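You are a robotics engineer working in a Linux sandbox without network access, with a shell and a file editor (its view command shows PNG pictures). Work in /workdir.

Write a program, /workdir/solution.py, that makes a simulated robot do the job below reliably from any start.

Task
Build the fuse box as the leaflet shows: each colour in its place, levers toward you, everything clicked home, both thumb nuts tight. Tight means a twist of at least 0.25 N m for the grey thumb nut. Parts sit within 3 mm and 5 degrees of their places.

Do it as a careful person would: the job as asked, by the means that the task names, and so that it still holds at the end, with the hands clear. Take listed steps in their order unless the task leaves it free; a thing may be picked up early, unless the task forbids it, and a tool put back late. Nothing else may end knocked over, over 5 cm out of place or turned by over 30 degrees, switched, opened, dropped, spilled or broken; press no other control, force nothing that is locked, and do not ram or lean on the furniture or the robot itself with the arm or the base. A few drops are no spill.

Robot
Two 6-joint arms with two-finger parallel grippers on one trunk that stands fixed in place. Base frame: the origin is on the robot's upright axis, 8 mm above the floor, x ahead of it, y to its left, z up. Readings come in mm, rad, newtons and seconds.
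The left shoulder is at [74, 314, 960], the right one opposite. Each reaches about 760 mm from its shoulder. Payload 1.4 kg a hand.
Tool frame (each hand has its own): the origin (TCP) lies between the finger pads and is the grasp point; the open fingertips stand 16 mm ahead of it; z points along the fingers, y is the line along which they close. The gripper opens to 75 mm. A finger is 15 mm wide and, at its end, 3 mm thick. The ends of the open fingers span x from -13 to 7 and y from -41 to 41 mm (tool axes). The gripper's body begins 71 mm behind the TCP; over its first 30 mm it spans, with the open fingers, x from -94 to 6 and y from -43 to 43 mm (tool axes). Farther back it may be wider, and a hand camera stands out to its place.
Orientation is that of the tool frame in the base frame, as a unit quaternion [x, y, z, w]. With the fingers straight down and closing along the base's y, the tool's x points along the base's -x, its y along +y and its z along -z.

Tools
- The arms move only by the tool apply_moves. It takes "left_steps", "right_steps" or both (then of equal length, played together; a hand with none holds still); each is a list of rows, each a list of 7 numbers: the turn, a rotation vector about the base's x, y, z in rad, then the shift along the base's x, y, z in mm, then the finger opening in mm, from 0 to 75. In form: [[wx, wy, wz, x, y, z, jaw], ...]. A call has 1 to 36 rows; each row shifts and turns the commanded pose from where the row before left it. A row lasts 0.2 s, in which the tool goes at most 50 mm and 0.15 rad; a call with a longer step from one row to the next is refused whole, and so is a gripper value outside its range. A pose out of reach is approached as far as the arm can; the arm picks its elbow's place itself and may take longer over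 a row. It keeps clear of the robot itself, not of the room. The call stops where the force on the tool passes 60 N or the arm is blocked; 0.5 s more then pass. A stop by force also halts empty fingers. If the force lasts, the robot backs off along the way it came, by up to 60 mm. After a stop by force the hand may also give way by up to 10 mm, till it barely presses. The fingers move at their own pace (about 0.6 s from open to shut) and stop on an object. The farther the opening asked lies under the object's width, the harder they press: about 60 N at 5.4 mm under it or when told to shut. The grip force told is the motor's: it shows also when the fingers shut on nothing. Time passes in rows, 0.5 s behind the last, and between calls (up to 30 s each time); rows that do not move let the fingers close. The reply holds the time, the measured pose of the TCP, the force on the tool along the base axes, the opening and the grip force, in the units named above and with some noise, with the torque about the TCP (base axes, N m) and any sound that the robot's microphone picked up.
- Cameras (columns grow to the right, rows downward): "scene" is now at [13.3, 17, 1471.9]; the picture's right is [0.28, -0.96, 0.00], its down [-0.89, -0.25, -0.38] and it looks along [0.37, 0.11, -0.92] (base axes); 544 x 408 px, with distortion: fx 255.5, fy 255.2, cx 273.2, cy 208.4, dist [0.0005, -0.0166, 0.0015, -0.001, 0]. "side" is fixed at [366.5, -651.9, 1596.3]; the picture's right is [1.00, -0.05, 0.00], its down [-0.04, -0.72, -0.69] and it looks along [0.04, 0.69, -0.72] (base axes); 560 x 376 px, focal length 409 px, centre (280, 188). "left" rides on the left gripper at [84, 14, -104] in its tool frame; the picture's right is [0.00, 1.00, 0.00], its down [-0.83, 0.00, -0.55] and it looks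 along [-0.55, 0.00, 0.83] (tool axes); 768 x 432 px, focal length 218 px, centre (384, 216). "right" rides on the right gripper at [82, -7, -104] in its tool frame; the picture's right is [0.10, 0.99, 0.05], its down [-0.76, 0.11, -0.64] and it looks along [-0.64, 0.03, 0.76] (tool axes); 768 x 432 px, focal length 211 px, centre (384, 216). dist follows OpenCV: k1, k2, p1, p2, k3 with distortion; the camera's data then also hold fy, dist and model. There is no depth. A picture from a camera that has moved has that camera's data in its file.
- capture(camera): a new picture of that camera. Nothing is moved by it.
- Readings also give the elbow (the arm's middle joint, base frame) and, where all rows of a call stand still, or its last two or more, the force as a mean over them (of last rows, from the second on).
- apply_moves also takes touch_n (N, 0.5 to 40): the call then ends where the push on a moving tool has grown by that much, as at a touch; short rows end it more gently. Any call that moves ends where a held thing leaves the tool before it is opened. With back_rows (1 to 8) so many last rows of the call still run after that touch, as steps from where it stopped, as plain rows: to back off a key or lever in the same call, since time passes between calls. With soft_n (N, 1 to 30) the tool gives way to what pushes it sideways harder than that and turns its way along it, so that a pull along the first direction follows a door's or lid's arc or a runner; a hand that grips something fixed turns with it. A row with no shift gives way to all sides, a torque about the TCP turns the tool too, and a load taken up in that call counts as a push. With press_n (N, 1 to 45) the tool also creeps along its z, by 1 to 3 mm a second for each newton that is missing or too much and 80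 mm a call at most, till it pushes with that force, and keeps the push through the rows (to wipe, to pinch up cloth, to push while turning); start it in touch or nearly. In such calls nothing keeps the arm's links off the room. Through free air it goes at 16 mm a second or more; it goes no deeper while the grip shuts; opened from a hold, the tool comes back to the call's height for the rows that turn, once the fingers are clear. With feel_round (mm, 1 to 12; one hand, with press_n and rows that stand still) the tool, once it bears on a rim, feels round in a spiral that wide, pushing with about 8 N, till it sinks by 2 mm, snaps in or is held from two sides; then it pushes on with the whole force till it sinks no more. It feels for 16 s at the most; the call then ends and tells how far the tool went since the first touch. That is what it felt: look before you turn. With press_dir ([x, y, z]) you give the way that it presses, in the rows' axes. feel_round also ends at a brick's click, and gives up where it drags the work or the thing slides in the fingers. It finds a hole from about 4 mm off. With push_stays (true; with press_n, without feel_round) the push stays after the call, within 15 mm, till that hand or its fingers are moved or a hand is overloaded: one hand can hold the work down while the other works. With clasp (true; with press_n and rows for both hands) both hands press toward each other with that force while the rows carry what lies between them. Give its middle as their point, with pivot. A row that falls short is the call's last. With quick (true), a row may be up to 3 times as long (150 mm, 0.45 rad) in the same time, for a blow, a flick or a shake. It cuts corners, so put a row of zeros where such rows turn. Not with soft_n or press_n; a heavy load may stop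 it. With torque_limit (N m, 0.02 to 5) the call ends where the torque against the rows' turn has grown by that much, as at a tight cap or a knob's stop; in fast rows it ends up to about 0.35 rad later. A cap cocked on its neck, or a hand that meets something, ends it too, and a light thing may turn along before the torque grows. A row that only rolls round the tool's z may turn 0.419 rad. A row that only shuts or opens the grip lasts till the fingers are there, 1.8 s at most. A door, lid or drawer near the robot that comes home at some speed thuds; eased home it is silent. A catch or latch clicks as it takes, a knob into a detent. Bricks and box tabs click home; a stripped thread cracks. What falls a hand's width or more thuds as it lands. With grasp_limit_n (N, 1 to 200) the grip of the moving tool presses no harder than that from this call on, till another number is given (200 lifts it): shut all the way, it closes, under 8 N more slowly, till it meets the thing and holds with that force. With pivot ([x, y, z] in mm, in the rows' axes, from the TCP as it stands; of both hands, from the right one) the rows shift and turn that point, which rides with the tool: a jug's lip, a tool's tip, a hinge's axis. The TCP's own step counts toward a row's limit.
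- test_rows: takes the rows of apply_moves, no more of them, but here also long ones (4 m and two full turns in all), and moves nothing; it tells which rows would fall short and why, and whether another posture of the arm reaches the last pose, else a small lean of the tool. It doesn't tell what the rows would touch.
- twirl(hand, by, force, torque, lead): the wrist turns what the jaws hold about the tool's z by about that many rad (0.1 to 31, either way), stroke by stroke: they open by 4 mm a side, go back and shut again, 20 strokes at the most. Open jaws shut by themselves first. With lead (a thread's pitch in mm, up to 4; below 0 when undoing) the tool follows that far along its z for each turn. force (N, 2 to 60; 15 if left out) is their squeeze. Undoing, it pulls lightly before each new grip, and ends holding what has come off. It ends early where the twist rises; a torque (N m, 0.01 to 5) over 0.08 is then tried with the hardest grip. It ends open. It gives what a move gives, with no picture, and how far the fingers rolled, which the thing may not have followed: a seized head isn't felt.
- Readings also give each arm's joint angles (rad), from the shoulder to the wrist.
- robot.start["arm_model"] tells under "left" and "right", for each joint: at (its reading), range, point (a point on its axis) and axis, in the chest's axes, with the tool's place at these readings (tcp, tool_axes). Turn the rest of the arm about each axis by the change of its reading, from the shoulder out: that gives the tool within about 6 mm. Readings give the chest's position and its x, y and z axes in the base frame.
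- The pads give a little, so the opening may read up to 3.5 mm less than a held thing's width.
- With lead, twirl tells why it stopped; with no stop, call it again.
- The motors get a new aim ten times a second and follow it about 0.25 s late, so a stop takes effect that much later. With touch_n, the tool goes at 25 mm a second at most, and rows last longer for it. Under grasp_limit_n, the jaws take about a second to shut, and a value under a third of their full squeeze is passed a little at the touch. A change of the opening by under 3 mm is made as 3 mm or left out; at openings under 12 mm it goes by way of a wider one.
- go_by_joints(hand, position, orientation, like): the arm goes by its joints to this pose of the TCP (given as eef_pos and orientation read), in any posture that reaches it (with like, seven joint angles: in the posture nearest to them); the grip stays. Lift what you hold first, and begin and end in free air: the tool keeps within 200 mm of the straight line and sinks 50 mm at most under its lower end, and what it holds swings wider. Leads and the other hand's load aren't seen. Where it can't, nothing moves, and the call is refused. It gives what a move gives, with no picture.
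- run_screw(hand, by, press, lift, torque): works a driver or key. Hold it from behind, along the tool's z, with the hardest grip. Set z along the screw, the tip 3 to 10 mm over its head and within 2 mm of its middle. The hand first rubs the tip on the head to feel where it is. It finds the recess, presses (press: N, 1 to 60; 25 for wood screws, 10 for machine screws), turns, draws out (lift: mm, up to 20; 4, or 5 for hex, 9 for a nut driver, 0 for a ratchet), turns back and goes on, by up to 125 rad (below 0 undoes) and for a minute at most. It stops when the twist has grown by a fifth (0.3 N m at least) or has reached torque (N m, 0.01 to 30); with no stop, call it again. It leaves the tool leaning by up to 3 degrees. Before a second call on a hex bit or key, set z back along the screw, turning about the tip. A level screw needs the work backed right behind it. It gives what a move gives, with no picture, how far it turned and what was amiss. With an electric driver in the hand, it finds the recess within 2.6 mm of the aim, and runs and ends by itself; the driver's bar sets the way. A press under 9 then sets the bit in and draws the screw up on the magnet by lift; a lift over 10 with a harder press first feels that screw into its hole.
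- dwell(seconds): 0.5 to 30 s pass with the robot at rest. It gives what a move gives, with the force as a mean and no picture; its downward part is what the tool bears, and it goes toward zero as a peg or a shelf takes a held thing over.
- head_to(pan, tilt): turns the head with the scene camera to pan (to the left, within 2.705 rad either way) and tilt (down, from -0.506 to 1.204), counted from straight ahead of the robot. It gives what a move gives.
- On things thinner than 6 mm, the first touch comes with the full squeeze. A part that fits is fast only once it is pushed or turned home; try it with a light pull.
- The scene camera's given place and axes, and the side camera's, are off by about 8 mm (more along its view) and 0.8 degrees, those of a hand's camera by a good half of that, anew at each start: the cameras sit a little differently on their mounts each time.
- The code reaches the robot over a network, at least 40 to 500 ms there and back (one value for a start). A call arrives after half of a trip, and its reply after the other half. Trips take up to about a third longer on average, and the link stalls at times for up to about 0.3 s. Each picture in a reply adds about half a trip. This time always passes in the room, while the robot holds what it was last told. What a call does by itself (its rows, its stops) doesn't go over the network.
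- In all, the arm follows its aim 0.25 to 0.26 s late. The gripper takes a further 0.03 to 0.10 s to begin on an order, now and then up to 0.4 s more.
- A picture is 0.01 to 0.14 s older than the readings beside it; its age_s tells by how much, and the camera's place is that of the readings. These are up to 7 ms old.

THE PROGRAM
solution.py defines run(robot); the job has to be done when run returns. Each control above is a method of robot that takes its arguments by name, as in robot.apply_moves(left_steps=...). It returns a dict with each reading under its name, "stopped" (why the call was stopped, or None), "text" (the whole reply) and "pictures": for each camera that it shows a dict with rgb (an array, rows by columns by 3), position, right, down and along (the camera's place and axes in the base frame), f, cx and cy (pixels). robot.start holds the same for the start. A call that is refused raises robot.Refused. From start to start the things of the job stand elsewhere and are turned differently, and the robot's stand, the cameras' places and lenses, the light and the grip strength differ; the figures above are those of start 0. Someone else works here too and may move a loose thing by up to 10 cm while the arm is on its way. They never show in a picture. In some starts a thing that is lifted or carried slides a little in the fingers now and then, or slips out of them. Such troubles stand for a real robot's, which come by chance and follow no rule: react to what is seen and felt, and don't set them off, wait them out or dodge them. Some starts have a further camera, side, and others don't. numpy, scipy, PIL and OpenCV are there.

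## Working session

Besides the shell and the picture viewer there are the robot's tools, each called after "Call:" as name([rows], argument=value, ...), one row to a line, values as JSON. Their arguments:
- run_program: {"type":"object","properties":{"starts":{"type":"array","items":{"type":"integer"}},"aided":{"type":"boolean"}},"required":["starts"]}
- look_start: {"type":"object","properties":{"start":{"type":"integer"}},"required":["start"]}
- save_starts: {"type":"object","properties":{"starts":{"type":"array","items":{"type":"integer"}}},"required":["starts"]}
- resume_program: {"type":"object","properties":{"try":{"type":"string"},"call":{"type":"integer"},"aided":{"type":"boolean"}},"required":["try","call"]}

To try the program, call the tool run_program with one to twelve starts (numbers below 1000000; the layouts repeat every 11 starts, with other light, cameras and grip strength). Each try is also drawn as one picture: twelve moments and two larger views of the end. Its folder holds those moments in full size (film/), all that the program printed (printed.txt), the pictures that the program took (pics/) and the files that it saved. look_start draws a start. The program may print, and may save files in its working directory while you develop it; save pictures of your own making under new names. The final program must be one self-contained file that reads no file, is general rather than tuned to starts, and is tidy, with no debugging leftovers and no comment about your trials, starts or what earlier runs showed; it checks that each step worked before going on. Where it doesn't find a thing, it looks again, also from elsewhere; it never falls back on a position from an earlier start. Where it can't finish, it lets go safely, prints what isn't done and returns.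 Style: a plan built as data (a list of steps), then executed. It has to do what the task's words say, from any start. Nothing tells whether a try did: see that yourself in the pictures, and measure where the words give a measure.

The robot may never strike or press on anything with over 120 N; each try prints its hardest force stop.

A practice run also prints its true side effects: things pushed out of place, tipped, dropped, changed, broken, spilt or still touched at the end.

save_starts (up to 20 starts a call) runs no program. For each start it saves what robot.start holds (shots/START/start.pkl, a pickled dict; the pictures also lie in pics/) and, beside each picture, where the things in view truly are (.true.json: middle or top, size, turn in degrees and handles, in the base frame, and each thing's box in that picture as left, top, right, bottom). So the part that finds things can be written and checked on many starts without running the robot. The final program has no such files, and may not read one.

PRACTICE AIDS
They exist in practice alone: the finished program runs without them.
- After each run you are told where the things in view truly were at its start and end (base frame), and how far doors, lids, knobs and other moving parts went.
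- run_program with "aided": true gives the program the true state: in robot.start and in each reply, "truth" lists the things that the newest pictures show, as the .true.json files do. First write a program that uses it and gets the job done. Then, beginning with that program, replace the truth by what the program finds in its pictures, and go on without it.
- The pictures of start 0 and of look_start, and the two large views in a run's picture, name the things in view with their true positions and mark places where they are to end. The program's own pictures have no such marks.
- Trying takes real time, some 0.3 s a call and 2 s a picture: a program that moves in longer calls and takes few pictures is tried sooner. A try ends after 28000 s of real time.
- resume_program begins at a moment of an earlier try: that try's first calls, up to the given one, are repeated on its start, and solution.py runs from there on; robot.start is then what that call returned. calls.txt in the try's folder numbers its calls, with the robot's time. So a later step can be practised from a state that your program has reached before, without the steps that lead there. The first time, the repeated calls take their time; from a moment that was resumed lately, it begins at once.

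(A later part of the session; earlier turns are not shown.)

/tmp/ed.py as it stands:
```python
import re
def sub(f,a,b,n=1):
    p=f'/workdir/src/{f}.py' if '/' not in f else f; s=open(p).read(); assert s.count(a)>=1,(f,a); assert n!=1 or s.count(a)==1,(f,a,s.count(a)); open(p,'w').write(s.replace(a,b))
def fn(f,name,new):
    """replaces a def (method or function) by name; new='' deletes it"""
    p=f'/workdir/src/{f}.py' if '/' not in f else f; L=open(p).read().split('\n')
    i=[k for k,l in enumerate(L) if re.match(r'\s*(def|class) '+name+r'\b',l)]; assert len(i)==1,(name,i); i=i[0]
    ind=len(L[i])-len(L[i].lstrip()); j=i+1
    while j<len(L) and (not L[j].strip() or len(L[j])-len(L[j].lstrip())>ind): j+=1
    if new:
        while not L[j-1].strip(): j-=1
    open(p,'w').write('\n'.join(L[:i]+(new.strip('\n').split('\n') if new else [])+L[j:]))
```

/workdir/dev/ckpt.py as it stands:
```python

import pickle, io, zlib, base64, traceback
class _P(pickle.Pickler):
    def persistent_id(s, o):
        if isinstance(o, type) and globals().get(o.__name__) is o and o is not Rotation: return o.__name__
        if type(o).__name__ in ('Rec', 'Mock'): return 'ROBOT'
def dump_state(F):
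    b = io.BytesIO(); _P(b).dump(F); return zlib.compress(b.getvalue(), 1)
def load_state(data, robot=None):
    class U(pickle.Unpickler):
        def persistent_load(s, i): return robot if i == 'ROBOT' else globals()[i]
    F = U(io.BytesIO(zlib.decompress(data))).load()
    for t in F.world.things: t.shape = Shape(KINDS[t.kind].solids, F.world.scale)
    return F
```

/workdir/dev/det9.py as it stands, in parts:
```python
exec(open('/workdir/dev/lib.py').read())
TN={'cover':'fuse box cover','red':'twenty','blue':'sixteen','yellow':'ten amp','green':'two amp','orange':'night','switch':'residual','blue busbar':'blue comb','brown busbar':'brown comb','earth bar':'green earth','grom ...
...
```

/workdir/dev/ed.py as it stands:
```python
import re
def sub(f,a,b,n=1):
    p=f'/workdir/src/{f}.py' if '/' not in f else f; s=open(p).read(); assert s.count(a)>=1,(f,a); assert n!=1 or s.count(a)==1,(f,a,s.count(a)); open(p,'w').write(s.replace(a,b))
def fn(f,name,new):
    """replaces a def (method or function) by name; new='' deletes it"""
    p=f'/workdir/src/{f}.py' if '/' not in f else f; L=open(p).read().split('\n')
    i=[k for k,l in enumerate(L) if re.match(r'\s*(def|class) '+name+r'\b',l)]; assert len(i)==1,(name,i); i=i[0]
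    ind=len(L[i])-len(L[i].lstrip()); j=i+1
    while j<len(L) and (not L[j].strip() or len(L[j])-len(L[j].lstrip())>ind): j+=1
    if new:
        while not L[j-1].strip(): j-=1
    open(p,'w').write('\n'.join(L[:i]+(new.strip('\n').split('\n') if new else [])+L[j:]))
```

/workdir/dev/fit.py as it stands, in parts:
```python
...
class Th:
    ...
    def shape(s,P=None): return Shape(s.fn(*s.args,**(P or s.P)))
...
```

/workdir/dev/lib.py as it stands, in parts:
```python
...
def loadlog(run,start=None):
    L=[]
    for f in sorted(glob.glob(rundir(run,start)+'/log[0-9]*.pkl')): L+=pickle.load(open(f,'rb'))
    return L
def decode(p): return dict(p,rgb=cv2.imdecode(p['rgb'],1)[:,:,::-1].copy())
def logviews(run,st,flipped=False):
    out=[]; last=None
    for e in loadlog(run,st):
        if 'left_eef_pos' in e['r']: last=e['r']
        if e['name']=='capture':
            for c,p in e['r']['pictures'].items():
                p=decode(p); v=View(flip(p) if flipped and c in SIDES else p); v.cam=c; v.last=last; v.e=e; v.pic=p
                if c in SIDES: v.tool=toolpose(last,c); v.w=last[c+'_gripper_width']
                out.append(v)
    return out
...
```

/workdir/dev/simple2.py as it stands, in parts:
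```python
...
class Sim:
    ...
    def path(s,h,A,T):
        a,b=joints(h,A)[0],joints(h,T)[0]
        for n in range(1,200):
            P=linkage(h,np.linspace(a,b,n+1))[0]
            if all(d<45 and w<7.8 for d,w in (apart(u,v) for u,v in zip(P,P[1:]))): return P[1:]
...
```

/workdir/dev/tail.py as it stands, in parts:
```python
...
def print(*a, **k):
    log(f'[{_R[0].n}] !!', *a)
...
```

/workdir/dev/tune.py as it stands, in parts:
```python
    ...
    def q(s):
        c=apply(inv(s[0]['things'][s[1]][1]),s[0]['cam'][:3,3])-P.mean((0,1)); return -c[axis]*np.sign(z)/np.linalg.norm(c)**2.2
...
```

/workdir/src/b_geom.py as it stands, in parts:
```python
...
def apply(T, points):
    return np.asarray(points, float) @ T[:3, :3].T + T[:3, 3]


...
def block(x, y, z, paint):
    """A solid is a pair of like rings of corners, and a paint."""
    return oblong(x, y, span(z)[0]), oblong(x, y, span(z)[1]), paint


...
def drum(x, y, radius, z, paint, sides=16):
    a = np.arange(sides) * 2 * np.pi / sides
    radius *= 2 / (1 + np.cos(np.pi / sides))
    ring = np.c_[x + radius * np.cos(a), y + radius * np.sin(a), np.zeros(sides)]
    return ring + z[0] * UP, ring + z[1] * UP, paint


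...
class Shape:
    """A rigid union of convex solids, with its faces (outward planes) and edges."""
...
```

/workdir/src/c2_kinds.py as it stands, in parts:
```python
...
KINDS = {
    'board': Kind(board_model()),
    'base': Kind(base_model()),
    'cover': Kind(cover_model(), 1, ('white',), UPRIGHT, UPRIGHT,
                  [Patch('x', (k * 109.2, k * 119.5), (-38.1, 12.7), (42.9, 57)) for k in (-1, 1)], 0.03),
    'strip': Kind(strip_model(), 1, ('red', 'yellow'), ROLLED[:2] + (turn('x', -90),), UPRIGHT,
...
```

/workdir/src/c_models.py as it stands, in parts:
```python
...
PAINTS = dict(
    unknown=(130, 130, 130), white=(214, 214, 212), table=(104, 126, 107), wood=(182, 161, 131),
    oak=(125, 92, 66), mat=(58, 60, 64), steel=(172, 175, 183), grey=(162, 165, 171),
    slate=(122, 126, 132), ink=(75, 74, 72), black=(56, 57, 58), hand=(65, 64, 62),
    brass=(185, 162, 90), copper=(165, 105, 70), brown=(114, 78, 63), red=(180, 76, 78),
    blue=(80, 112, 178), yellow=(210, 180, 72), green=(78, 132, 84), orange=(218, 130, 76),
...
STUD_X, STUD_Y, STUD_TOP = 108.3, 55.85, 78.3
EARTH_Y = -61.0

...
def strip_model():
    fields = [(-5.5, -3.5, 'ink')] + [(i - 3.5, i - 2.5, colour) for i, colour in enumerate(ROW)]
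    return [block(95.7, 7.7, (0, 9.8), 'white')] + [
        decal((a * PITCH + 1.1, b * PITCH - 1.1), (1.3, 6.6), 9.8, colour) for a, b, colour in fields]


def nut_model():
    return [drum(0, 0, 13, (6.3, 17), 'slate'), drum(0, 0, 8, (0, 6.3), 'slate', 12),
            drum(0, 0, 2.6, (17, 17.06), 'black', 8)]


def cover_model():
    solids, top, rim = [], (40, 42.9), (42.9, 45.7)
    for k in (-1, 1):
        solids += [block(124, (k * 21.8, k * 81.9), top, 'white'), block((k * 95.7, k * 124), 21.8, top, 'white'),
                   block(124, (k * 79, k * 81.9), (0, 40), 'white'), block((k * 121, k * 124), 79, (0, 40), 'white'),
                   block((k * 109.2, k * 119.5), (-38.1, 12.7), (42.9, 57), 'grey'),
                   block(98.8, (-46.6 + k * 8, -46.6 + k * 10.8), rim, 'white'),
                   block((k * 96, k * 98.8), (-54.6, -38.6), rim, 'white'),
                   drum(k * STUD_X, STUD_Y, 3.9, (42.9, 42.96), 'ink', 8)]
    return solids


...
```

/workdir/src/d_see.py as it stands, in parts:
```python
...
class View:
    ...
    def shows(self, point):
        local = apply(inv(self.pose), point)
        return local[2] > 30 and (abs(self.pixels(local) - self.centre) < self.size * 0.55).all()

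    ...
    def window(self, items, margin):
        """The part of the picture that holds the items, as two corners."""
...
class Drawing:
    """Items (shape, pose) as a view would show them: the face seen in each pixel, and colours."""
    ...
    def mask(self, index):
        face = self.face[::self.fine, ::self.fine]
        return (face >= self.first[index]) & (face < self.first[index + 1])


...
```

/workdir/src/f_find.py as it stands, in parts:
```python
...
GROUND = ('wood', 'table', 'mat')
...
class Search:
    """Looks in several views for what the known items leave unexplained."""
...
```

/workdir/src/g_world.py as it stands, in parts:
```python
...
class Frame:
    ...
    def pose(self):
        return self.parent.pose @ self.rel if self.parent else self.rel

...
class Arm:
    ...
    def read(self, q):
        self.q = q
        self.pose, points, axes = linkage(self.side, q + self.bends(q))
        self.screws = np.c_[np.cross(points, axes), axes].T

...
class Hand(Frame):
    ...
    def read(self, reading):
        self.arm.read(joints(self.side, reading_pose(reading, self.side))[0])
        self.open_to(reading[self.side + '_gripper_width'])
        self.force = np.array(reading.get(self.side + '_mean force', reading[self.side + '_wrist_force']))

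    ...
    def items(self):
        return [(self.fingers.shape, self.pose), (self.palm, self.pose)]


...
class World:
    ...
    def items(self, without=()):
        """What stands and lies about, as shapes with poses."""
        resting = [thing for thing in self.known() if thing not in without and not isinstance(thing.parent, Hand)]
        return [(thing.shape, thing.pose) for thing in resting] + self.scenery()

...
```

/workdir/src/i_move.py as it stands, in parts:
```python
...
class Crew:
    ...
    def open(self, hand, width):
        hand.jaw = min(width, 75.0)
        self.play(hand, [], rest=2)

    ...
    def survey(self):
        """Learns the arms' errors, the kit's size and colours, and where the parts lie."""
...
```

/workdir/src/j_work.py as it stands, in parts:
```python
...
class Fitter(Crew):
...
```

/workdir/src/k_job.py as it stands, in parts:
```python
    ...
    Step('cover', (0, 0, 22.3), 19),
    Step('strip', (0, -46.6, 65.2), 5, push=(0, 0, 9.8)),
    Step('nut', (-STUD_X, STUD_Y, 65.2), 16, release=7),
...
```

View /workdir/v/a.png

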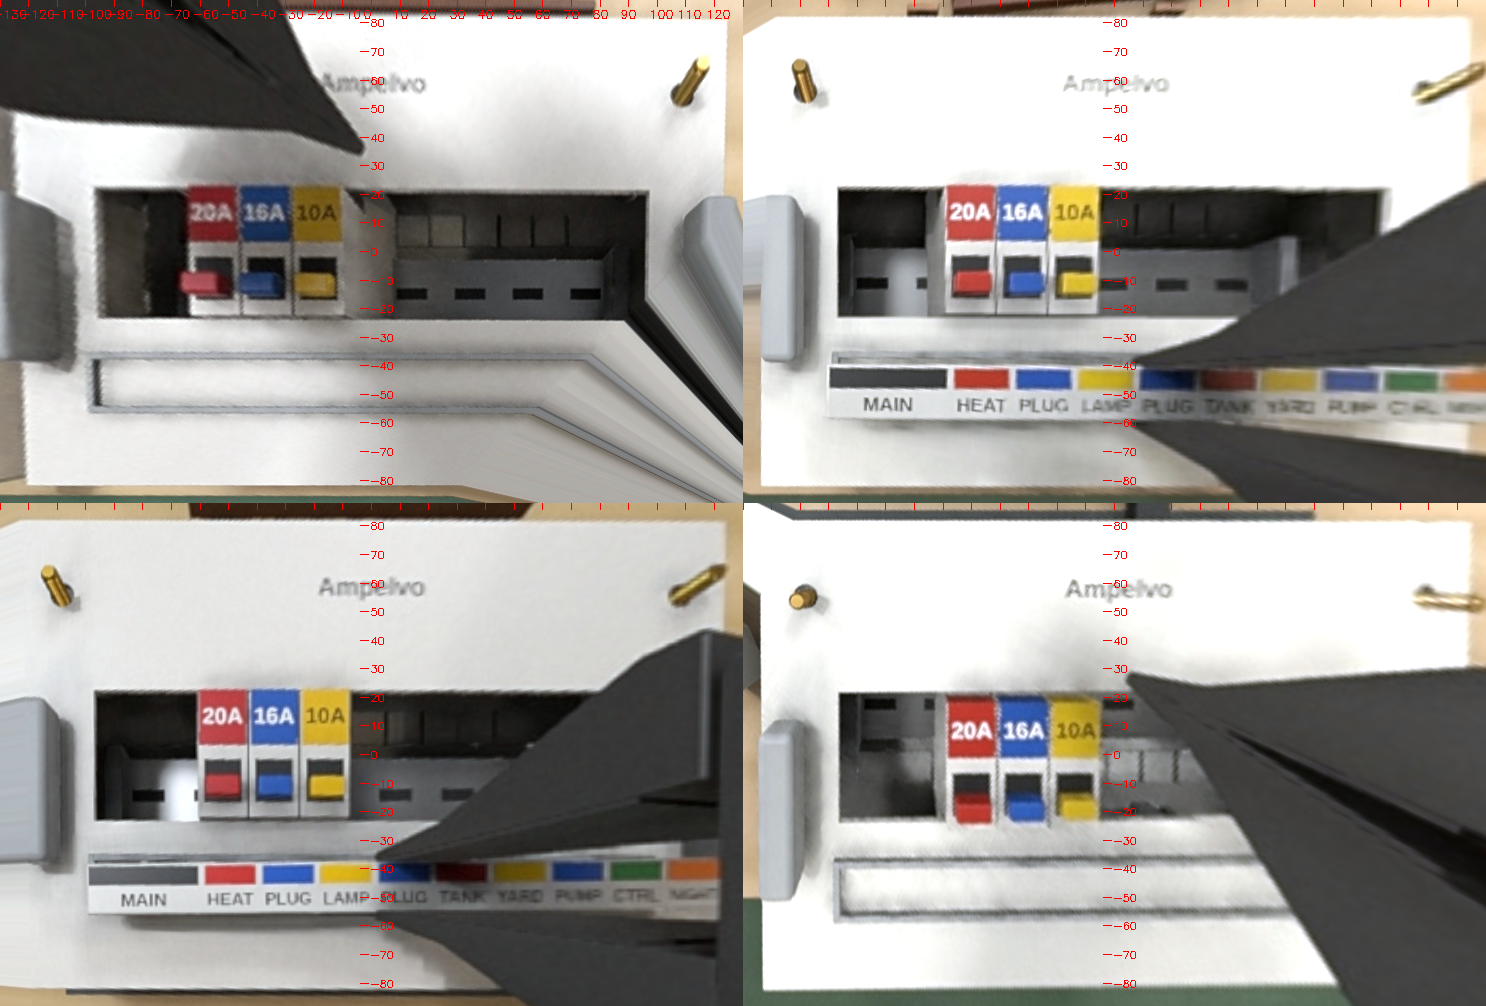

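```bash
cd /workdir && python3 - <<'E'
import sys; sys.path.insert(0,'dev')
from ed import *
fn('c_models','cover_model','''
def cover_model():
    solids, skirt, top, rim = [], (0.01, 40), (40, 42.9), (42.9, 45.7)
    for k in (-1, 1):
        solids += [block(123.7, (k * 22.1, k * 81.9), top, 'white'), block((k * 96.3, k * 123.7), 22.1, top, 'white'),
                   block(123.7, (k * 79, k * 81.9), skirt, 'white'), block((k * 121, k * 123.7), 79, skirt, 'white'),
                   block((k * 108.8, k * 119.4), (-37.6, 13.1), (42.9, 57.3), 'grey'),
                   block(98.2, (-46.1 + k * 8.3, -46.1 + k * 10.2), rim, 'grey'),
                   block((k * 96.2, k * 98.2), (-46.1 - 8.3, -46.1 + 8.3), rim, 'grey'),
                   drum(k * STUD_X, STUD_Y, 3.9, (42.9, 42.9 + 0.06), 'ink', 8)]
    return solids
''')
E
./q "
logs=alllogs([11,13,14]); S=sightings(logs,['cover'],400,.25,100); print(len(S))
tune(S,'cover_model','cover_model()','0.01 40 123.7 81.9 22.1 96.3 45.7 57.3 108.8 119.4 37.6 13.1 46.1 98.2 96.2 10.2 8.3 3.9',its=5,prior=1,pm=1.2,pd=.7); paints(S)
S=sightings(logs,['strip'],300,.2,100); print(len(S))
tune(S,'strip_model','strip_model()','95.7 7.7 9.8 1.1 1.3 6.6',its=4,prior=1); paints(S)
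S=sightings(logs,['nut'],300,.2,100); print(len(S))
tune(S,'nut_model','nut_model()','13 6.3 8 2.6',its=4,prior=1); paints(S)
for d,L in logs: print([e['scale'] for e in L if 'scale' in e][-1].round(3),{t['name'][-6:]:t['size'] for e in L for t in e['r'].get('truth',[]) if t['name'][-3:] in ('ver','bar')})
" | cut -c1-700
```

```text
67
support 0.48 67; support 0.508 67; support 0.527 67; support 0.532 67; support 0.534 67; 
0.01->-0.17(0.08)  40->38.58(0.10)  123.7->123.71(0.06)  81.9->81.84(0.05)  22.1->22.19(0.03)  96.3->96.48(0.07)  45.7->45.30(0.02)  57.3->57.21(0.04)  108.8->108.81(0.07)  119.4->119.34(0.08)  37.6->37.34(0.07)  13.1->13.33(0.08)  46.1->45.14(0.04)  98.2->98.44(0.08)  96.2->96.18(0.09)  10.2->10.31(0.02)  8.3->8.48(0.02)  3.9->4.01(0.05)
('grey', 'side') 219 [98, 99, 96] [71.0, 128.0] model [94, 96, 99]
('grey', 'up') 107 [175, 180, 182] [138.0, 211.0] model [162, 165, 171]
('ink', 'up') 30 [79, 75, 67] [57.0, 93.0] model [75, 74, 72]
('white', 'side') 284 [122, 113, 97] [34.0, 163.0] model [124, 124, 123]
('white', 'up') 205 [224, 222, 220] [178.0, 262.0] model [214, 214, 212]
47
support 0.479 47; support 0.492 47; support 0.496 47; support 0.489 47; 
95.7->95.67(0.07)  7.7->7.66(0.02)  9.8->9.68(0.07)  1.1->1.03(0.03)  1.3->0.90(0.03)  6.6->6.51(0.03)
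('blue', 'up') 83 [64, 102, 175] [94.0, 133.0] model [80, 112, 178]
('green', 'up') 30 [83, 139, 93] [83.0, 121.0] model [78, 132, 84]
('ink', 'up') 27 [64, 63, 61] [52.0, 88.0] model [75, 74, 72]
('orange', 'up') 31 [224, 134, 80] [130.0, 163.0] model [218, 130, 76]
('red', 'up') 52 [182, 67, 73] [85.0, 128.0] model [180, 76, 78]
('white', 'side') 60 [106, 97, 77] [71.0, 110.0] model [124, 124, 123]
('white', 'up') 47 [205, 204, 200] [186.0, 219.0] model [214, 214, 212]
('yellow', 'up') 59 [228, 192, 73] [136.0, 182.0] model [210, 180, 72]
53
support 0.418 53; support 0.424 53; support 0.425 53; support 0.426 53; 
13->12.96(0.04)  6.3->5.85(0.10)  8->8.17(0.12)  2.6->2.76(0.07)
('black', 'up') 23 [16, 17, 17] [10.0, 23.0] model [56, 57, 58]
('slate', 'side') 264 [67, 62, 54] [49.0, 76.0] model [71, 73, 77]
('slate', 'up') 56 [131, 136, 143] [123.0, 149.0] model [122, 126, 132]
0.984 {'busbar': [154.0, 6.0, 19.0], ' cover': [243.0, 162.0, 57.0], 'th bar': [105.0, 11.0, 15.0]}
0.972 {'busbar': [152.0, 6.0, 19.0], ' cover': [240.0, 160.0, 57.0], 'th bar': [103.0, 11.0, 15.0]}
1.02 {'busbar': [160.0, 6.0, 20.0], ' cover': [253.0, 168.0, 60.0], 'th bar': [109.0, 12.0, 15.0]}
1.033 {'busbar': [161.0, 6.0, 20.0], ' cover': [255.0, 169.0, 60.0], 'th bar': [109.0, 12.0, 15.0]}
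1.016 {'busbar': [159.0, 6.0, 20.0], ' cover': [251.0, 167.0, 59.0], 'th bar': [108.0, 12.0, 15.0]}
1.02 {'busbar': [160.0, 6.0, 20.0], ' cover': [253.0, 168.0, 60.0], 'th bar': [109.0, 12.0, 15.0]}
1.015 {'busbar': [159.0, 6.0, 20.0], ' cover': [251.0, 167.0, 59.0], 'th bar': [108.0, 12.0, 15.0]}
```

```bash
cd /workdir && python3 - <<'E'
import sys; sys.path.insert(0,'dev')
from ed import *
fn('c_models','cover_model','''
def cover_model():
    solids, skirt, top, rim = [], (0, 40), (40, 42.9), (42.9, 45.3)
    for k in (-1, 1):
        solids += [block(123.7, (k * 22.2, k * 81.9), top, 'white'), block((k * 96.5, k * 123.7), 22.2, top, 'white'),
                   block(123.7, (k * 79, k * 81.9), skirt, 'white'), block((k * 121, k * 123.7), 79, skirt, 'white'),
                   block((k * 108.8, k * 119.4), (-37.4, 13.3), (42.9, 57.4), 'grey'),
                   block(98.4, (STRIP_Y + k * 8.45, STRIP_Y + k * 10.3), rim, 'grey'),
                   block((k * 96.3, k * 98.4), (STRIP_Y - 8.45, STRIP_Y + 8.45), rim, 'grey'),
                   drum(k * STUD_X, STUD_Y, 4, (42.9, 42.96), 'ink', 8)]
    return solids
''')
sub('c_models','EARTH_Y = -61.0','EARTH_Y, STRIP_Y = -61.0, -45.2')
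sub('c_models','(1.3, 6.6), 9.8','(0.9, 6.5), 9.8')
sub('c_models',"drum(0, 0, 13, (6.3, 17), 'slate'), drum(0, 0, 8, (0, 6.3), 'slate', 12)","drum(0, 0, 13, (5.9, 17), 'slate'), drum(0, 0, 8.1, (0, 5.9), 'slate', 12)")
sub('c_models',"drum(0, 0, 2.6, (17, 17.06)","drum(0, 0, 2.75, (17, 17.06)")
sub('c2_kinds',"(k * 109.2, k * 119.5), (-38.1, 12.7)","(k * 108.8, k * 119.4), (-37.4, 13.3)")
sub('k_job',"(0, -46.6, 65.2)","(0, STRIP_Y, 65.2)")
E
./q "
for st in (4,9):
    L=loadlog(11,st); e=[e for e in L if 'things' in e][-1]; T={k:T for k,T,*_ in e['things']}; print(fmt(inv(T['cover'])@T['strip']),fmt(inv(T['base'])@T['strip']),e['scale'])
L=loadlog(14,8); D={e['n']:e for e in L}; print(near(L,'earth bar',260)[:14])
L2=loadlog(13,2); D2={e['n']:e for e in L2}; N=near(L2,'earth bar',260); print(N[:14])
crops([(D[n[0]],'earth bar') for n in near(L,'earth bar',260)[:10:2]]+[(D2[n[0]],'earth bar') for n in N[:9:3]],size=330)
" | cut -c1-700
```

```text
[-0.2, -45.3, 43.7] [-0.3, -0.9, -0.4] [-1.1, -44.9, 65.7] [-0.1, -0.9, -0.8] 0.983936229316208
[-0.3, -43.9, 41.8] [-0.9, 0.0, -0.0] [-1.1, -43.7, 63.2] [-0.6, -0.1, -0.2] 0.9715084303818328
[(43, 114, 0.15, '-'), (45, 107, 0.14, '-'), (48, 87, 0.16, '-'), (53, 89, 0.16, '-'), (59, 254, 0.26, '-'), (62, 254, 0.26, '-'), (70, 255, 0.26, '-'), (77, 205, 0.33, '-'), (79, 205, 0.33, '-'), (81, 198, 0.21, '-'), (86, 201, 0.27, '-'), (93, 208, 0.29, '-'), (96, 208, 0.31, '-'), (109, 208, 0.29, '-')]
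[(96, 205, 0.39, '-'), (98, 201, 0.41, '-'), (101, 190, 0.36, '-'), (108, 194, 0.33, '-'), (153, 164, 0.34, '-'), (156, 157, 0.37, '-'), (158, 149, 0.36, '-'), (165, 149, 0.41, 'l'), (167, 150, 0.39, 'l'), (170, 149, 0.36, 'l'), (172, 149, 0.35, 'l'), (173, 149, 0.35, 'l'), (178, 149, 0.32, 'l'), (184, 160, 0.3, '-')]
```

View /workdir/v/a.png

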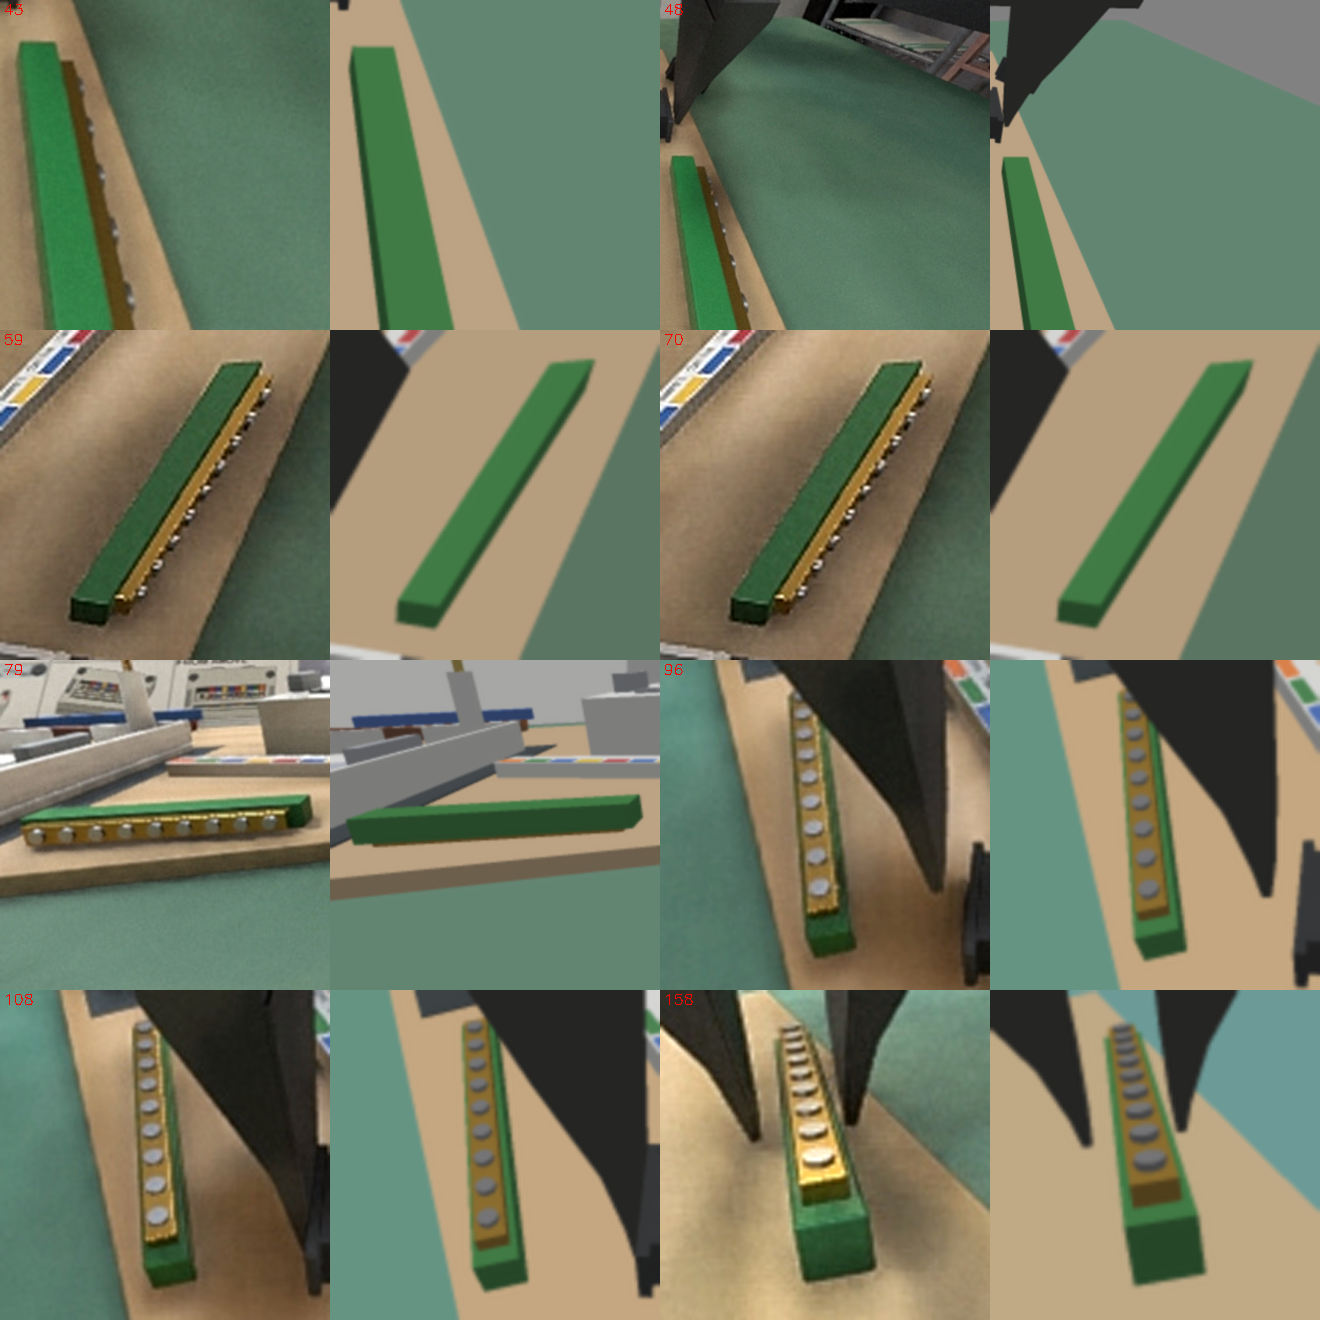

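```bash
cd /workdir && cp -r src bak/src_03 && cat > dev/sv.py <<'E'
"""caches calibrated surveys: python3 dev/sv.py run start"""
exec(open('/workdir/dev/lib.py').read())
class Replay:
    def __init__(s,L):
        s.start=dict(L[0]['r'],pictures={c:decode(p) for c,p in L[0]['r']['pictures'].items()}); s.caps={}; last=None
        for e in L[1:60]:
            if 'left_eef_pos' in e['r']: last=e['r']
            if e['name']=='capture': s.caps.setdefault(e['kw']['camera'],[]).append((e,last))
    def capture(s,camera):
        e,last=s.caps[camera].pop(0)
        if last:
            for h in s.F.hands: h.read(last)
        return dict(pictures={camera:decode(e['r']['pictures'][camera])})
    def head_to(s,**k): pass
class Done(Exception): pass
class Off(Fitter):
    def play(s,*a,**k): pass
    def go_before(s,*a,**k): pass
    def park(s,*a,**k): pass
    def spot(s,search,parts): s.views=search.views; raise Done
for a in sys.argv[1:]:
    run,st=map(int,a.split('_')); L=loadlog(run,st); R=Replay(L); F=Off(R); R.F=F
    print(a,{k:len(v) for k,v in R.caps.items()},end=' ')
    try: F.survey()
    except Done: pass
    truth=[]
    for e in L[:42]:
        for t in e['r'].get('truth',[]):
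            if not any(t['name']==u['name'] and np.linalg.norm(np.subtract(t['centre'],u['centre']))<10 for u in truth): truth.append(t)
    for v in F.views: v.rgb=v.rgb.astype(np.float16)
    open(f'/workdir/dev/sv/{a}.bin','wb').write(dump_state(dict(world=F.world,views=F.views,truth=truth))); print(len(truth),round(F.world.scale,3),flush=True)
E
mkdir -p dev/sv; cat dev/det9.py | head -40
export OMP_NUM_THREADS=1; (python3 dev/sv.py 9_0 9_1 9_2 9_3 9_4 9_5 9_6 9_7 9_8 9_9 9_10 > /tmp/a.txt 2>&1 &  python3 dev/sv.py 10_4 11_4 11_9 12_4 12_7 13_2 13_6 13_8 14_2 14_8 > /tmp/b.txt 2>&1; wait); tail -n 12 /tmp/a.txt /tmp/b.txt
```

```text
exec(open('/workdir/dev/lib.py').read())
TN={'cover':'fuse box cover','red':'twenty','blue':'sixteen','yellow':'ten amp','green':'two amp','orange':'night','switch':'residual','blue busbar':'blue comb','brown busbar':'brown comb','earth bar':'green earth','grommet':'cable grommet','strip':'xx','nut':'xx'}
def prep(st):
    V,sh,known,C=load9(st)
    for c in SIDES:
        U=[v for v in V if v.cam==c]
        if U:
            g,p=learn_colours(U,known)
            for v in U: v.rgb=np.minimum(v.rgb*g,255*g.min()); v.palette=p
    return V,sh,known,C
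SEED={'strip':['red','yellow'],'earth bar':['fir']}
def detect(st):
    V,sh,known,C=prep(st); t0=time.time()
    S=Search(V,known,np.eye(4),C['scale']); tr=truth(st); F=[]
    for j,k in enumerate(['cover','strip','blue','red','yellow','green','orange','blue busbar','brown busbar','earth bar','grommet','switch','nut','orange','green','yellow','red','blue']):
        if len(V)<12 and k in('strip','grommet','earth bar'): continue
        for n in range(KINDS[k].count-sum(f[0]==k for f in F)):
            t=time.time(); c=S.candidates(sh[k],KINDS[k].rests[:1 if j<7 else 9],SEED.get(k,[KINDS[k].paint])+['white']*(j>12))
            if not c: print(st,k,'none'); continue
            a,b,T=c[0]; p=apply(T,sh[k].middle)
            d=sorted([(np.linalg.norm((apply(inv(C['board']),q['centre'])-p)[:2]),q['tilt']) for q in tr if q['name'].startswith(TN[k])]+[(999,0)])[0]
            oth=[(round(x,2),round(y,2),*np.round(apart(T@shift(sh[k].middle),U@shift(sh[k].middle)))) for x,y,U in c if apart(T,U)[0]>4 or apart(T,U)[1]>12][:2]
            if a+2*b<.7 or 25<d[0]<999 or abs(np.degrees(np.arccos(T[2,2]))-d[1])>6: print(st,f'{k:13s} {a:.2f} {b:.2f}',p.round(),f'tilt {np.degrees(np.arccos(T[2,2])):.0f} true d {d[0]:.0f} tilt {d[1]:.0f} t {time.time()-t:.1f}',np.array(oth).tolist())
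            if a+2*b>.45 and b>.13: known=known+[(sh[k],T)]; F.append((k,T)); S.explain(known)
    print('time',time.time()-t0); pickle.dump(F,open(f'/workdir/dev/f9_{st}.pkl','wb'))
if __name__=='__main__':
    for st in map(int,sys.argv[1:]): detect(st)
def closeups(V,known,shape,T,n=3,W=500,H=220):
    ims=[]; c=apply(T,shape.middle)
    U=[]
    for v in V:
        if v.shows(c):
            d=Drawing(v,[(shape,T)]+known+v.own,v.window([(shape,T)],8)); U.append((-d.mask(0).sum(),len(U),v,d))
    for _,_,v,d in sorted(U)[:n]:
        h,w=d.rgb.shape[:2]; s=min(W/w,H/h); x,y=d.low
        ims.append(np.vstack([cv2.resize(np.clip(a,0,255).astype(np.uint8)[::-1,::-1],None,fx=s,fy=s,interpolation=cv2.INTER_CUBIC) for a in (v.rgb[y:y+h,x:x+w]*1.2,d.rgb*1.2)]))
    return ims
==> /tmp/a.txt <==
  File "/workdir/dev/sv.py", line 24, in <module>
    try: F.survey()
         ~~~~~~~~^^
  File "/workdir/src/i_move.py", line 240, in survey
    view = self.photo(hand)
  File "/workdir/src/i_move.py", line 156, in photo
    view = View(self.robot.capture(camera=hand.side)['pictures'][hand.side])
                ~~~~~~~~~~~~~~~~~~^^^^^^^^^^^^^^^^^^
  File "/workdir/dev/sv.py", line 10, in capture
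    e,last=s.caps[camera].pop(0)
           ~~~~~~~~~~~~~~~~~~^^^
IndexError: pop from empty list

==> /tmp/b.txt <==
10_4 {'scene': 1, 'left': 9, 'right': 14} 16 0.983
11_4 {'scene': 1, 'left': 12, 'right': 9} 16 0.984
11_9 {'scene': 1, 'left': 9, 'right': 14} 16 0.971
12_4 {'scene': 1, 'left': 17, 'right': 9} 0 0.983
12_7 {'scene': 1, 'left': 17, 'right': 9} 0 0.959
13_2 {'scene': 1, 'left': 9, 'right': 14} 16 1.019
13_6 {'scene': 1, 'left': 9, 'right': 14} 16 1.031
13_8 {'scene': 1, 'left': 15, 'right': 9} 16 1.016
14_2 {'scene': 1, 'left': 9, 'right': 14} 16 1.02
14_8 {'scene': 1, 'left': 14, 'right': 10} 16 1.015
```

```bash
cd /workdir && head -1 /tmp/a.txt | cut -c1-100; sed -i 's/    def park(s,\*a,\*\*k): pass/    def park(s,*a,**k): pass\n    def tour(s,hand): return super().tour(hand)[:len(s.robot.caps.get(hand.side,[]))]/' dev/sv.py
export OMP_NUM_THREADS=1; (for s in 0 1 2 3 4 5; do python3 dev/sv.py 9_$s 2>&1 | tail -n 1; done > /tmp/a.txt &  for s in 6 7 8 9 10; do python3 dev/sv.py 9_$s 2>&1 | tail -n 1; done > /tmp/b.txt; wait); cat /tmp/a.txt /tmp/b.txt | cut -c1-150
cat > dev/det.py <<'E'
TN={'cover':'fuse box cover','red':'twenty','blue':'sixteen','yellow':'ten amp','green':'two amp','orange':'night','switch':'residual','blue busbar':'blue comb','brown busbar':'brown comb','earth bar':'green earth','grommet':'cable grommet','strip':'xx','nut':'xx'}
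def sv(a):
    D=load_state(open(f'/workdir/dev/sv/{a}.bin','rb').read()) if 0 else None
    class U(pickle.Unpickler):
        def persistent_load(s,i): return globals().get(i)
    D=U(io.BytesIO(zlib.decompress(open(f'/workdir/dev/sv/{a}.bin','rb').read()))).load(); W=D['world']
    for t in W.things: t.shape=Shape(KINDS[t.kind].solids,W.scale)
    for v in D['views']:
        v.rgb=v.rgb.astype(np.float32); v.palette=np.array([v.palette[i] if n in GROUND else c for i,(n,c) in enumerate(PAINTS.items())],np.float32)
    F=Fitter.__new__(Fitter); F.world=W; F.hands=list(W.hands.values()); F.fitted={}; F.snaps=0
    return F,D['views'],D['truth'] or truth(int(a.split('_')[1]))
def svs(): return sorted((os.path.basename(f)[:-4] for f in glob.glob('/workdir/dev/sv/*_*.bin')),key=lambda a:tuple(map(int,a.split('_')))[::-1])
def judge(part,tr):
    if part.rel is None: return 'MISSING'
    d=sorted([(np.linalg.norm((q['centre']-part.centre)[:2]),q['tilt']) for q in tr if q['name'].startswith(TN[part.kind])]+[(999,0)])[0]
    tilt=np.degrees(np.arccos(np.clip(part.pose[2,2],-1,1)))
    if part.kind=='grommet' and tilt>135: tilt=180-tilt
    return f'd{d[0]:.0f} tilt{tilt:.0f}/{d[1]:.0f}' if 15<d[0]<999 or abs(tilt-d[1])>10 else ''
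def detect(a):
    F,V,tr=sv(a); t=time.time(); F.spot(Search(V,F.world),F.world.parts)
    print(a,f'{time.time()-t:.0f}s',[(p.kind,judge(p,tr)) for p in F.world.parts if judge(p,tr)],flush=True)
    open(f'/workdir/dev/sv/{a}.ck','wb').write(dump_state(F))
def pmap(f,xs):
    import multiprocessing as mp
    ps=[mp.get_context('fork').Process(target=lambda k:[f(x) for x in xs[k::2]],args=(k,)) for k in (0,1)]
    [p.start() for p in ps]; [p.join() for p in ps]
E
echo "exec(open('/workdir/dev/det.py').read())" >> dev/lib.py; time ./q "pmap(detect,svs())"
```

```text
9_0 {'scene': 1, 'left': 8} Traceback (most recent call last):
ValueError: need at least one array to concatenate
ValueError: need at least one array to concatenate
ValueError: need at least one array to concatenate
ValueError: need at least one array to concatenate
9_4 {'scene': 1, 'left': 8, 'right': 8} 16 0.984
9_5 {'scene': 1, 'left': 8, 'right': 8} 16 0.959
ValueError: need at least one array to concatenate
9_7 {'scene': 1, 'left': 8, 'right': 8} 16 0.961
ValueError: need at least one array to concatenate
9_9 {'scene': 1, 'left': 8, 'right': 8} 16 0.972
9_10 {'scene': 1, 'left': 8, 'right': 8} 16 1.022
13_2 35s [('blue', 'd20 tilt1/0'), ('blue', 'd17 tilt1/0'), ('blue', 'd18 tilt0/0'), ('red', 'd18 tilt0/0'), ('red', 'd17 tilt0/0'), ('yellow', 'd18 tilt0/0'), ('green', 'd16 tilt0/0'), ('orange', 'd16 tilt0/0'), ('blue busbar', 'd19 tilt92/90'), ('brown busbar', 'd16 tilt2/0'), ('earth bar', 'MISSING'), ('switch', 'd21 tilt91/90'), ('nut', 'd999 tilt176/0'), ('nut', 'd999 tilt177/0')]
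14_2 35s [('cover', 'd32 tilt1/0'), ('blue', 'd20 tilt0/0'), ('blue', 'd17 tilt1/0'), ('blue', 'd19 tilt0/0'), ('red', 'd18 tilt0/0'), ('red', 'd18 tilt0/0'), ('yellow', 'd18 tilt0/0'), ('green', 'd16 tilt0/0'), ('orange', 'd16 tilt0/0'), ('blue busbar', 'd34 tilt91/90'), ('brown busbar', 'd16 tilt2/0'), ('earth bar', 'MISSING'), ('switch', 'd22 tilt91/90'), ('nut', 'd999 tilt177/0'), ('nut', 'd999 tilt176/0')]
9_4 34s [('cover', 'd20 tilt0/0'), ('green', 'd15 tilt0/0'), ('orange', 'd17 tilt90/90'), ('blue busbar', 'd19 tilt0/0'), ('brown busbar', 'd17 tilt0/0'), ('earth bar', 'MISSING'), ('grommet', 'd18 tilt1/0'), ('switch', 'd19 tilt90/90')]
10_4 37s [('cover', 'd20 tilt0/0'), ('orange', 'd16 tilt90/90'), ('blue busbar', 'd19 tilt0/0'), ('brown busbar', 'd17 tilt1/0'), ('earth bar', 'MISSING'), ('grommet', 'd17 tilt0/0'), ('switch', 'd19 tilt90/90')]
11_4 38s [('cover', 'd17 tilt0/0'), ('blue busbar', 'd17 tilt0/0'), ('brown busbar', 'd16 tilt1/0'), ('switch', 'd17 tilt90/90')]
12_4 38s [('cover', 'd20 tilt0/0'), ('orange', 'd15 tilt91/90'), ('blue busbar', 'd18 tilt0/0'), ('brown busbar', 'd16 tilt2/0'), ('earth bar', 'MISSING'), ('grommet', 'd17 tilt0/0'), ('switch', 'd27 tilt88/90')]
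9_5 30s [('cover', 'd24 tilt0/0'), ('blue', 'd18 tilt1/0'), ('red', 'd17 tilt0/0'), ('green', 'd18 tilt1/0'), ('orange', 'd18 tilt0/0'), ('blue busbar', 'd25 tilt95/90'), ('brown busbar', 'd37 tilt93/90'), ('earth bar', 'd17 tilt1/0'), ('grommet', 'd21 tilt3/0'), ('grommet', 'MISSING'), ('switch', 'd20 tilt90/90'), ('nut', 'd999 tilt175/0'), ('nut', 'd999 tilt174/0')]
13_6 38s [('nut', 'd999 tilt177/0')]
9_7 31s [('cover', 'd21 tilt0/0'), ('blue', 'd17 tilt1/0'), ('blue', 'd16 tilt0/0'), ('orange', 'd16 tilt1/0'), ('blue busbar', 'd22 tilt90/90'), ('brown busbar', 'd18 tilt2/0'), ('earth bar', 'd16 tilt176/90'), ('grommet', 'd17 tilt1/0'), ('grommet', 'd23 tilt3/0'), ('switch', 'd22 tilt89/90')]
12_7 33s [('cover', 'd20 tilt0/0'), ('blue', 'd17 tilt0/0'), ('blue', 'd17 tilt0/0'), ('yellow', 'd16 tilt1/0'), ('orange', 'd17 tilt1/0'), ('blue busbar', 'd21 tilt90/90'), ('brown busbar', 'd18 tilt2/0'), ('earth bar', 'd15 tilt178/90'), ('grommet', 'd15 tilt1/0'), ('grommet', 'd22 tilt2/0'), ('switch', 'd16 tilt87/90')]
13_8 37s [('blue', 'd16 tilt0/0'), ('blue', 'd16 tilt1/0'), ('red', 'd16 tilt0/0'), ('red', 'd16 tilt0/0'), ('yellow', 'd17 tilt1/0'), ('green', 'd15 tilt1/0'), ('orange', 'd16 tilt0/0'), ('earth bar', 'd7 tilt178/90')]
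14_8 36s [('blue', 'd16 tilt1/0'), ('blue', 'd16 tilt0/0'), ('red', 'd16 tilt0/0'), ('red', 'd16 tilt0/0'), ('yellow', 'd17 tilt1/0'), ('green', 'd15 tilt1/0'), ('orange', 'd16 tilt1/0'), ('brown busbar', 'd15 tilt3/0'), ('earth bar', 'd8 tilt179/90'), ('switch', 'd17 tilt89/90'), ('nut', 'd999 tilt175/0')]
9_9 34s []
11_9 36s []
9_10 32s [('earth bar', 'MISSING')]
real	4m33.102s
user	8m39.343s
sys	0m1.911s
```

```bash
cd /workdir && cat >> dev/det.py <<'E'
def closeups(F,V,part,T=None,n=3,size=200,model=True):
    W=F.world; T=part.pose if T is None else T; c=apply(T,part.shape.middle); U=[]; ims=[]
    for v in V:
        if v.shows(c):
            lo,hi=v.window([(part.shape,T)],6); m=(lo+hi)//2; r=min(max(hi-lo)//2,214); m=np.clip(m,r,v.size-r)
            d=Drawing(v,[(part.shape,T)]+W.items([part])+v.own,(m-r,m+r)); U.append((-d.mask(0).sum(),len(U),v,d))
    for _,_,v,d in sorted(U)[:n]:
        h,w=d.rgb.shape[:2]; x,y=d.low
        ims+=[cv2.resize(np.clip(a,0,255).astype(np.uint8)[::-1,::-1],(size,size),interpolation=cv2.INTER_CUBIC) for a in (v.rgb[y:y+h,x:x+w]*1.15,d.rgb*1.15)[:1+model]]
    return ims
def svck(a):
    F,V,tr=sv(a); return load_state(open(f'/workdir/dev/sv/{a}.ck','rb').read()),V,tr
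def aligned(F,tr):
    d=[min((q['centre']-p.centre for q in tr if q['name'].startswith(TN[p.kind])),key=np.linalg.norm) for p in F.world.parts if p.rel is not None and TN[p.kind]!='xx']
    return [dict(q,centre=q['centre']-np.median(d,axis=0)) for q in tr]
def redetect(a,kinds):
    F,V,tr=svck(a); tr=aligned(F,tr); P=[p for p in F.world.parts if p.kind in kinds]; t=time.time()
    for p in P: p.rel=None
    F.spot(Search(V,F.world),P); print(a,f'{time.time()-t:.0f}s',[(p.kind,judge(p,tr)) for p in F.world.parts if judge(p,tr)],flush=True)
E
sed -i 's/F.spot(Search(V,F.world),F.world.parts)$/F.spot(Search(V,F.world),F.world.parts); tr=aligned(F,tr)/' dev/det.py
./q "
ims=[]
for a in ('13_2','9_5','13_6','14_8'):
    F,V,tr=svck(a)
    for p in F.world.parts:
        if p.kind=='nut': ims+=closeups(F,V,p,n=2,size=150)
sheet(ims,8,'a')
"
```

```text
(no output)
```

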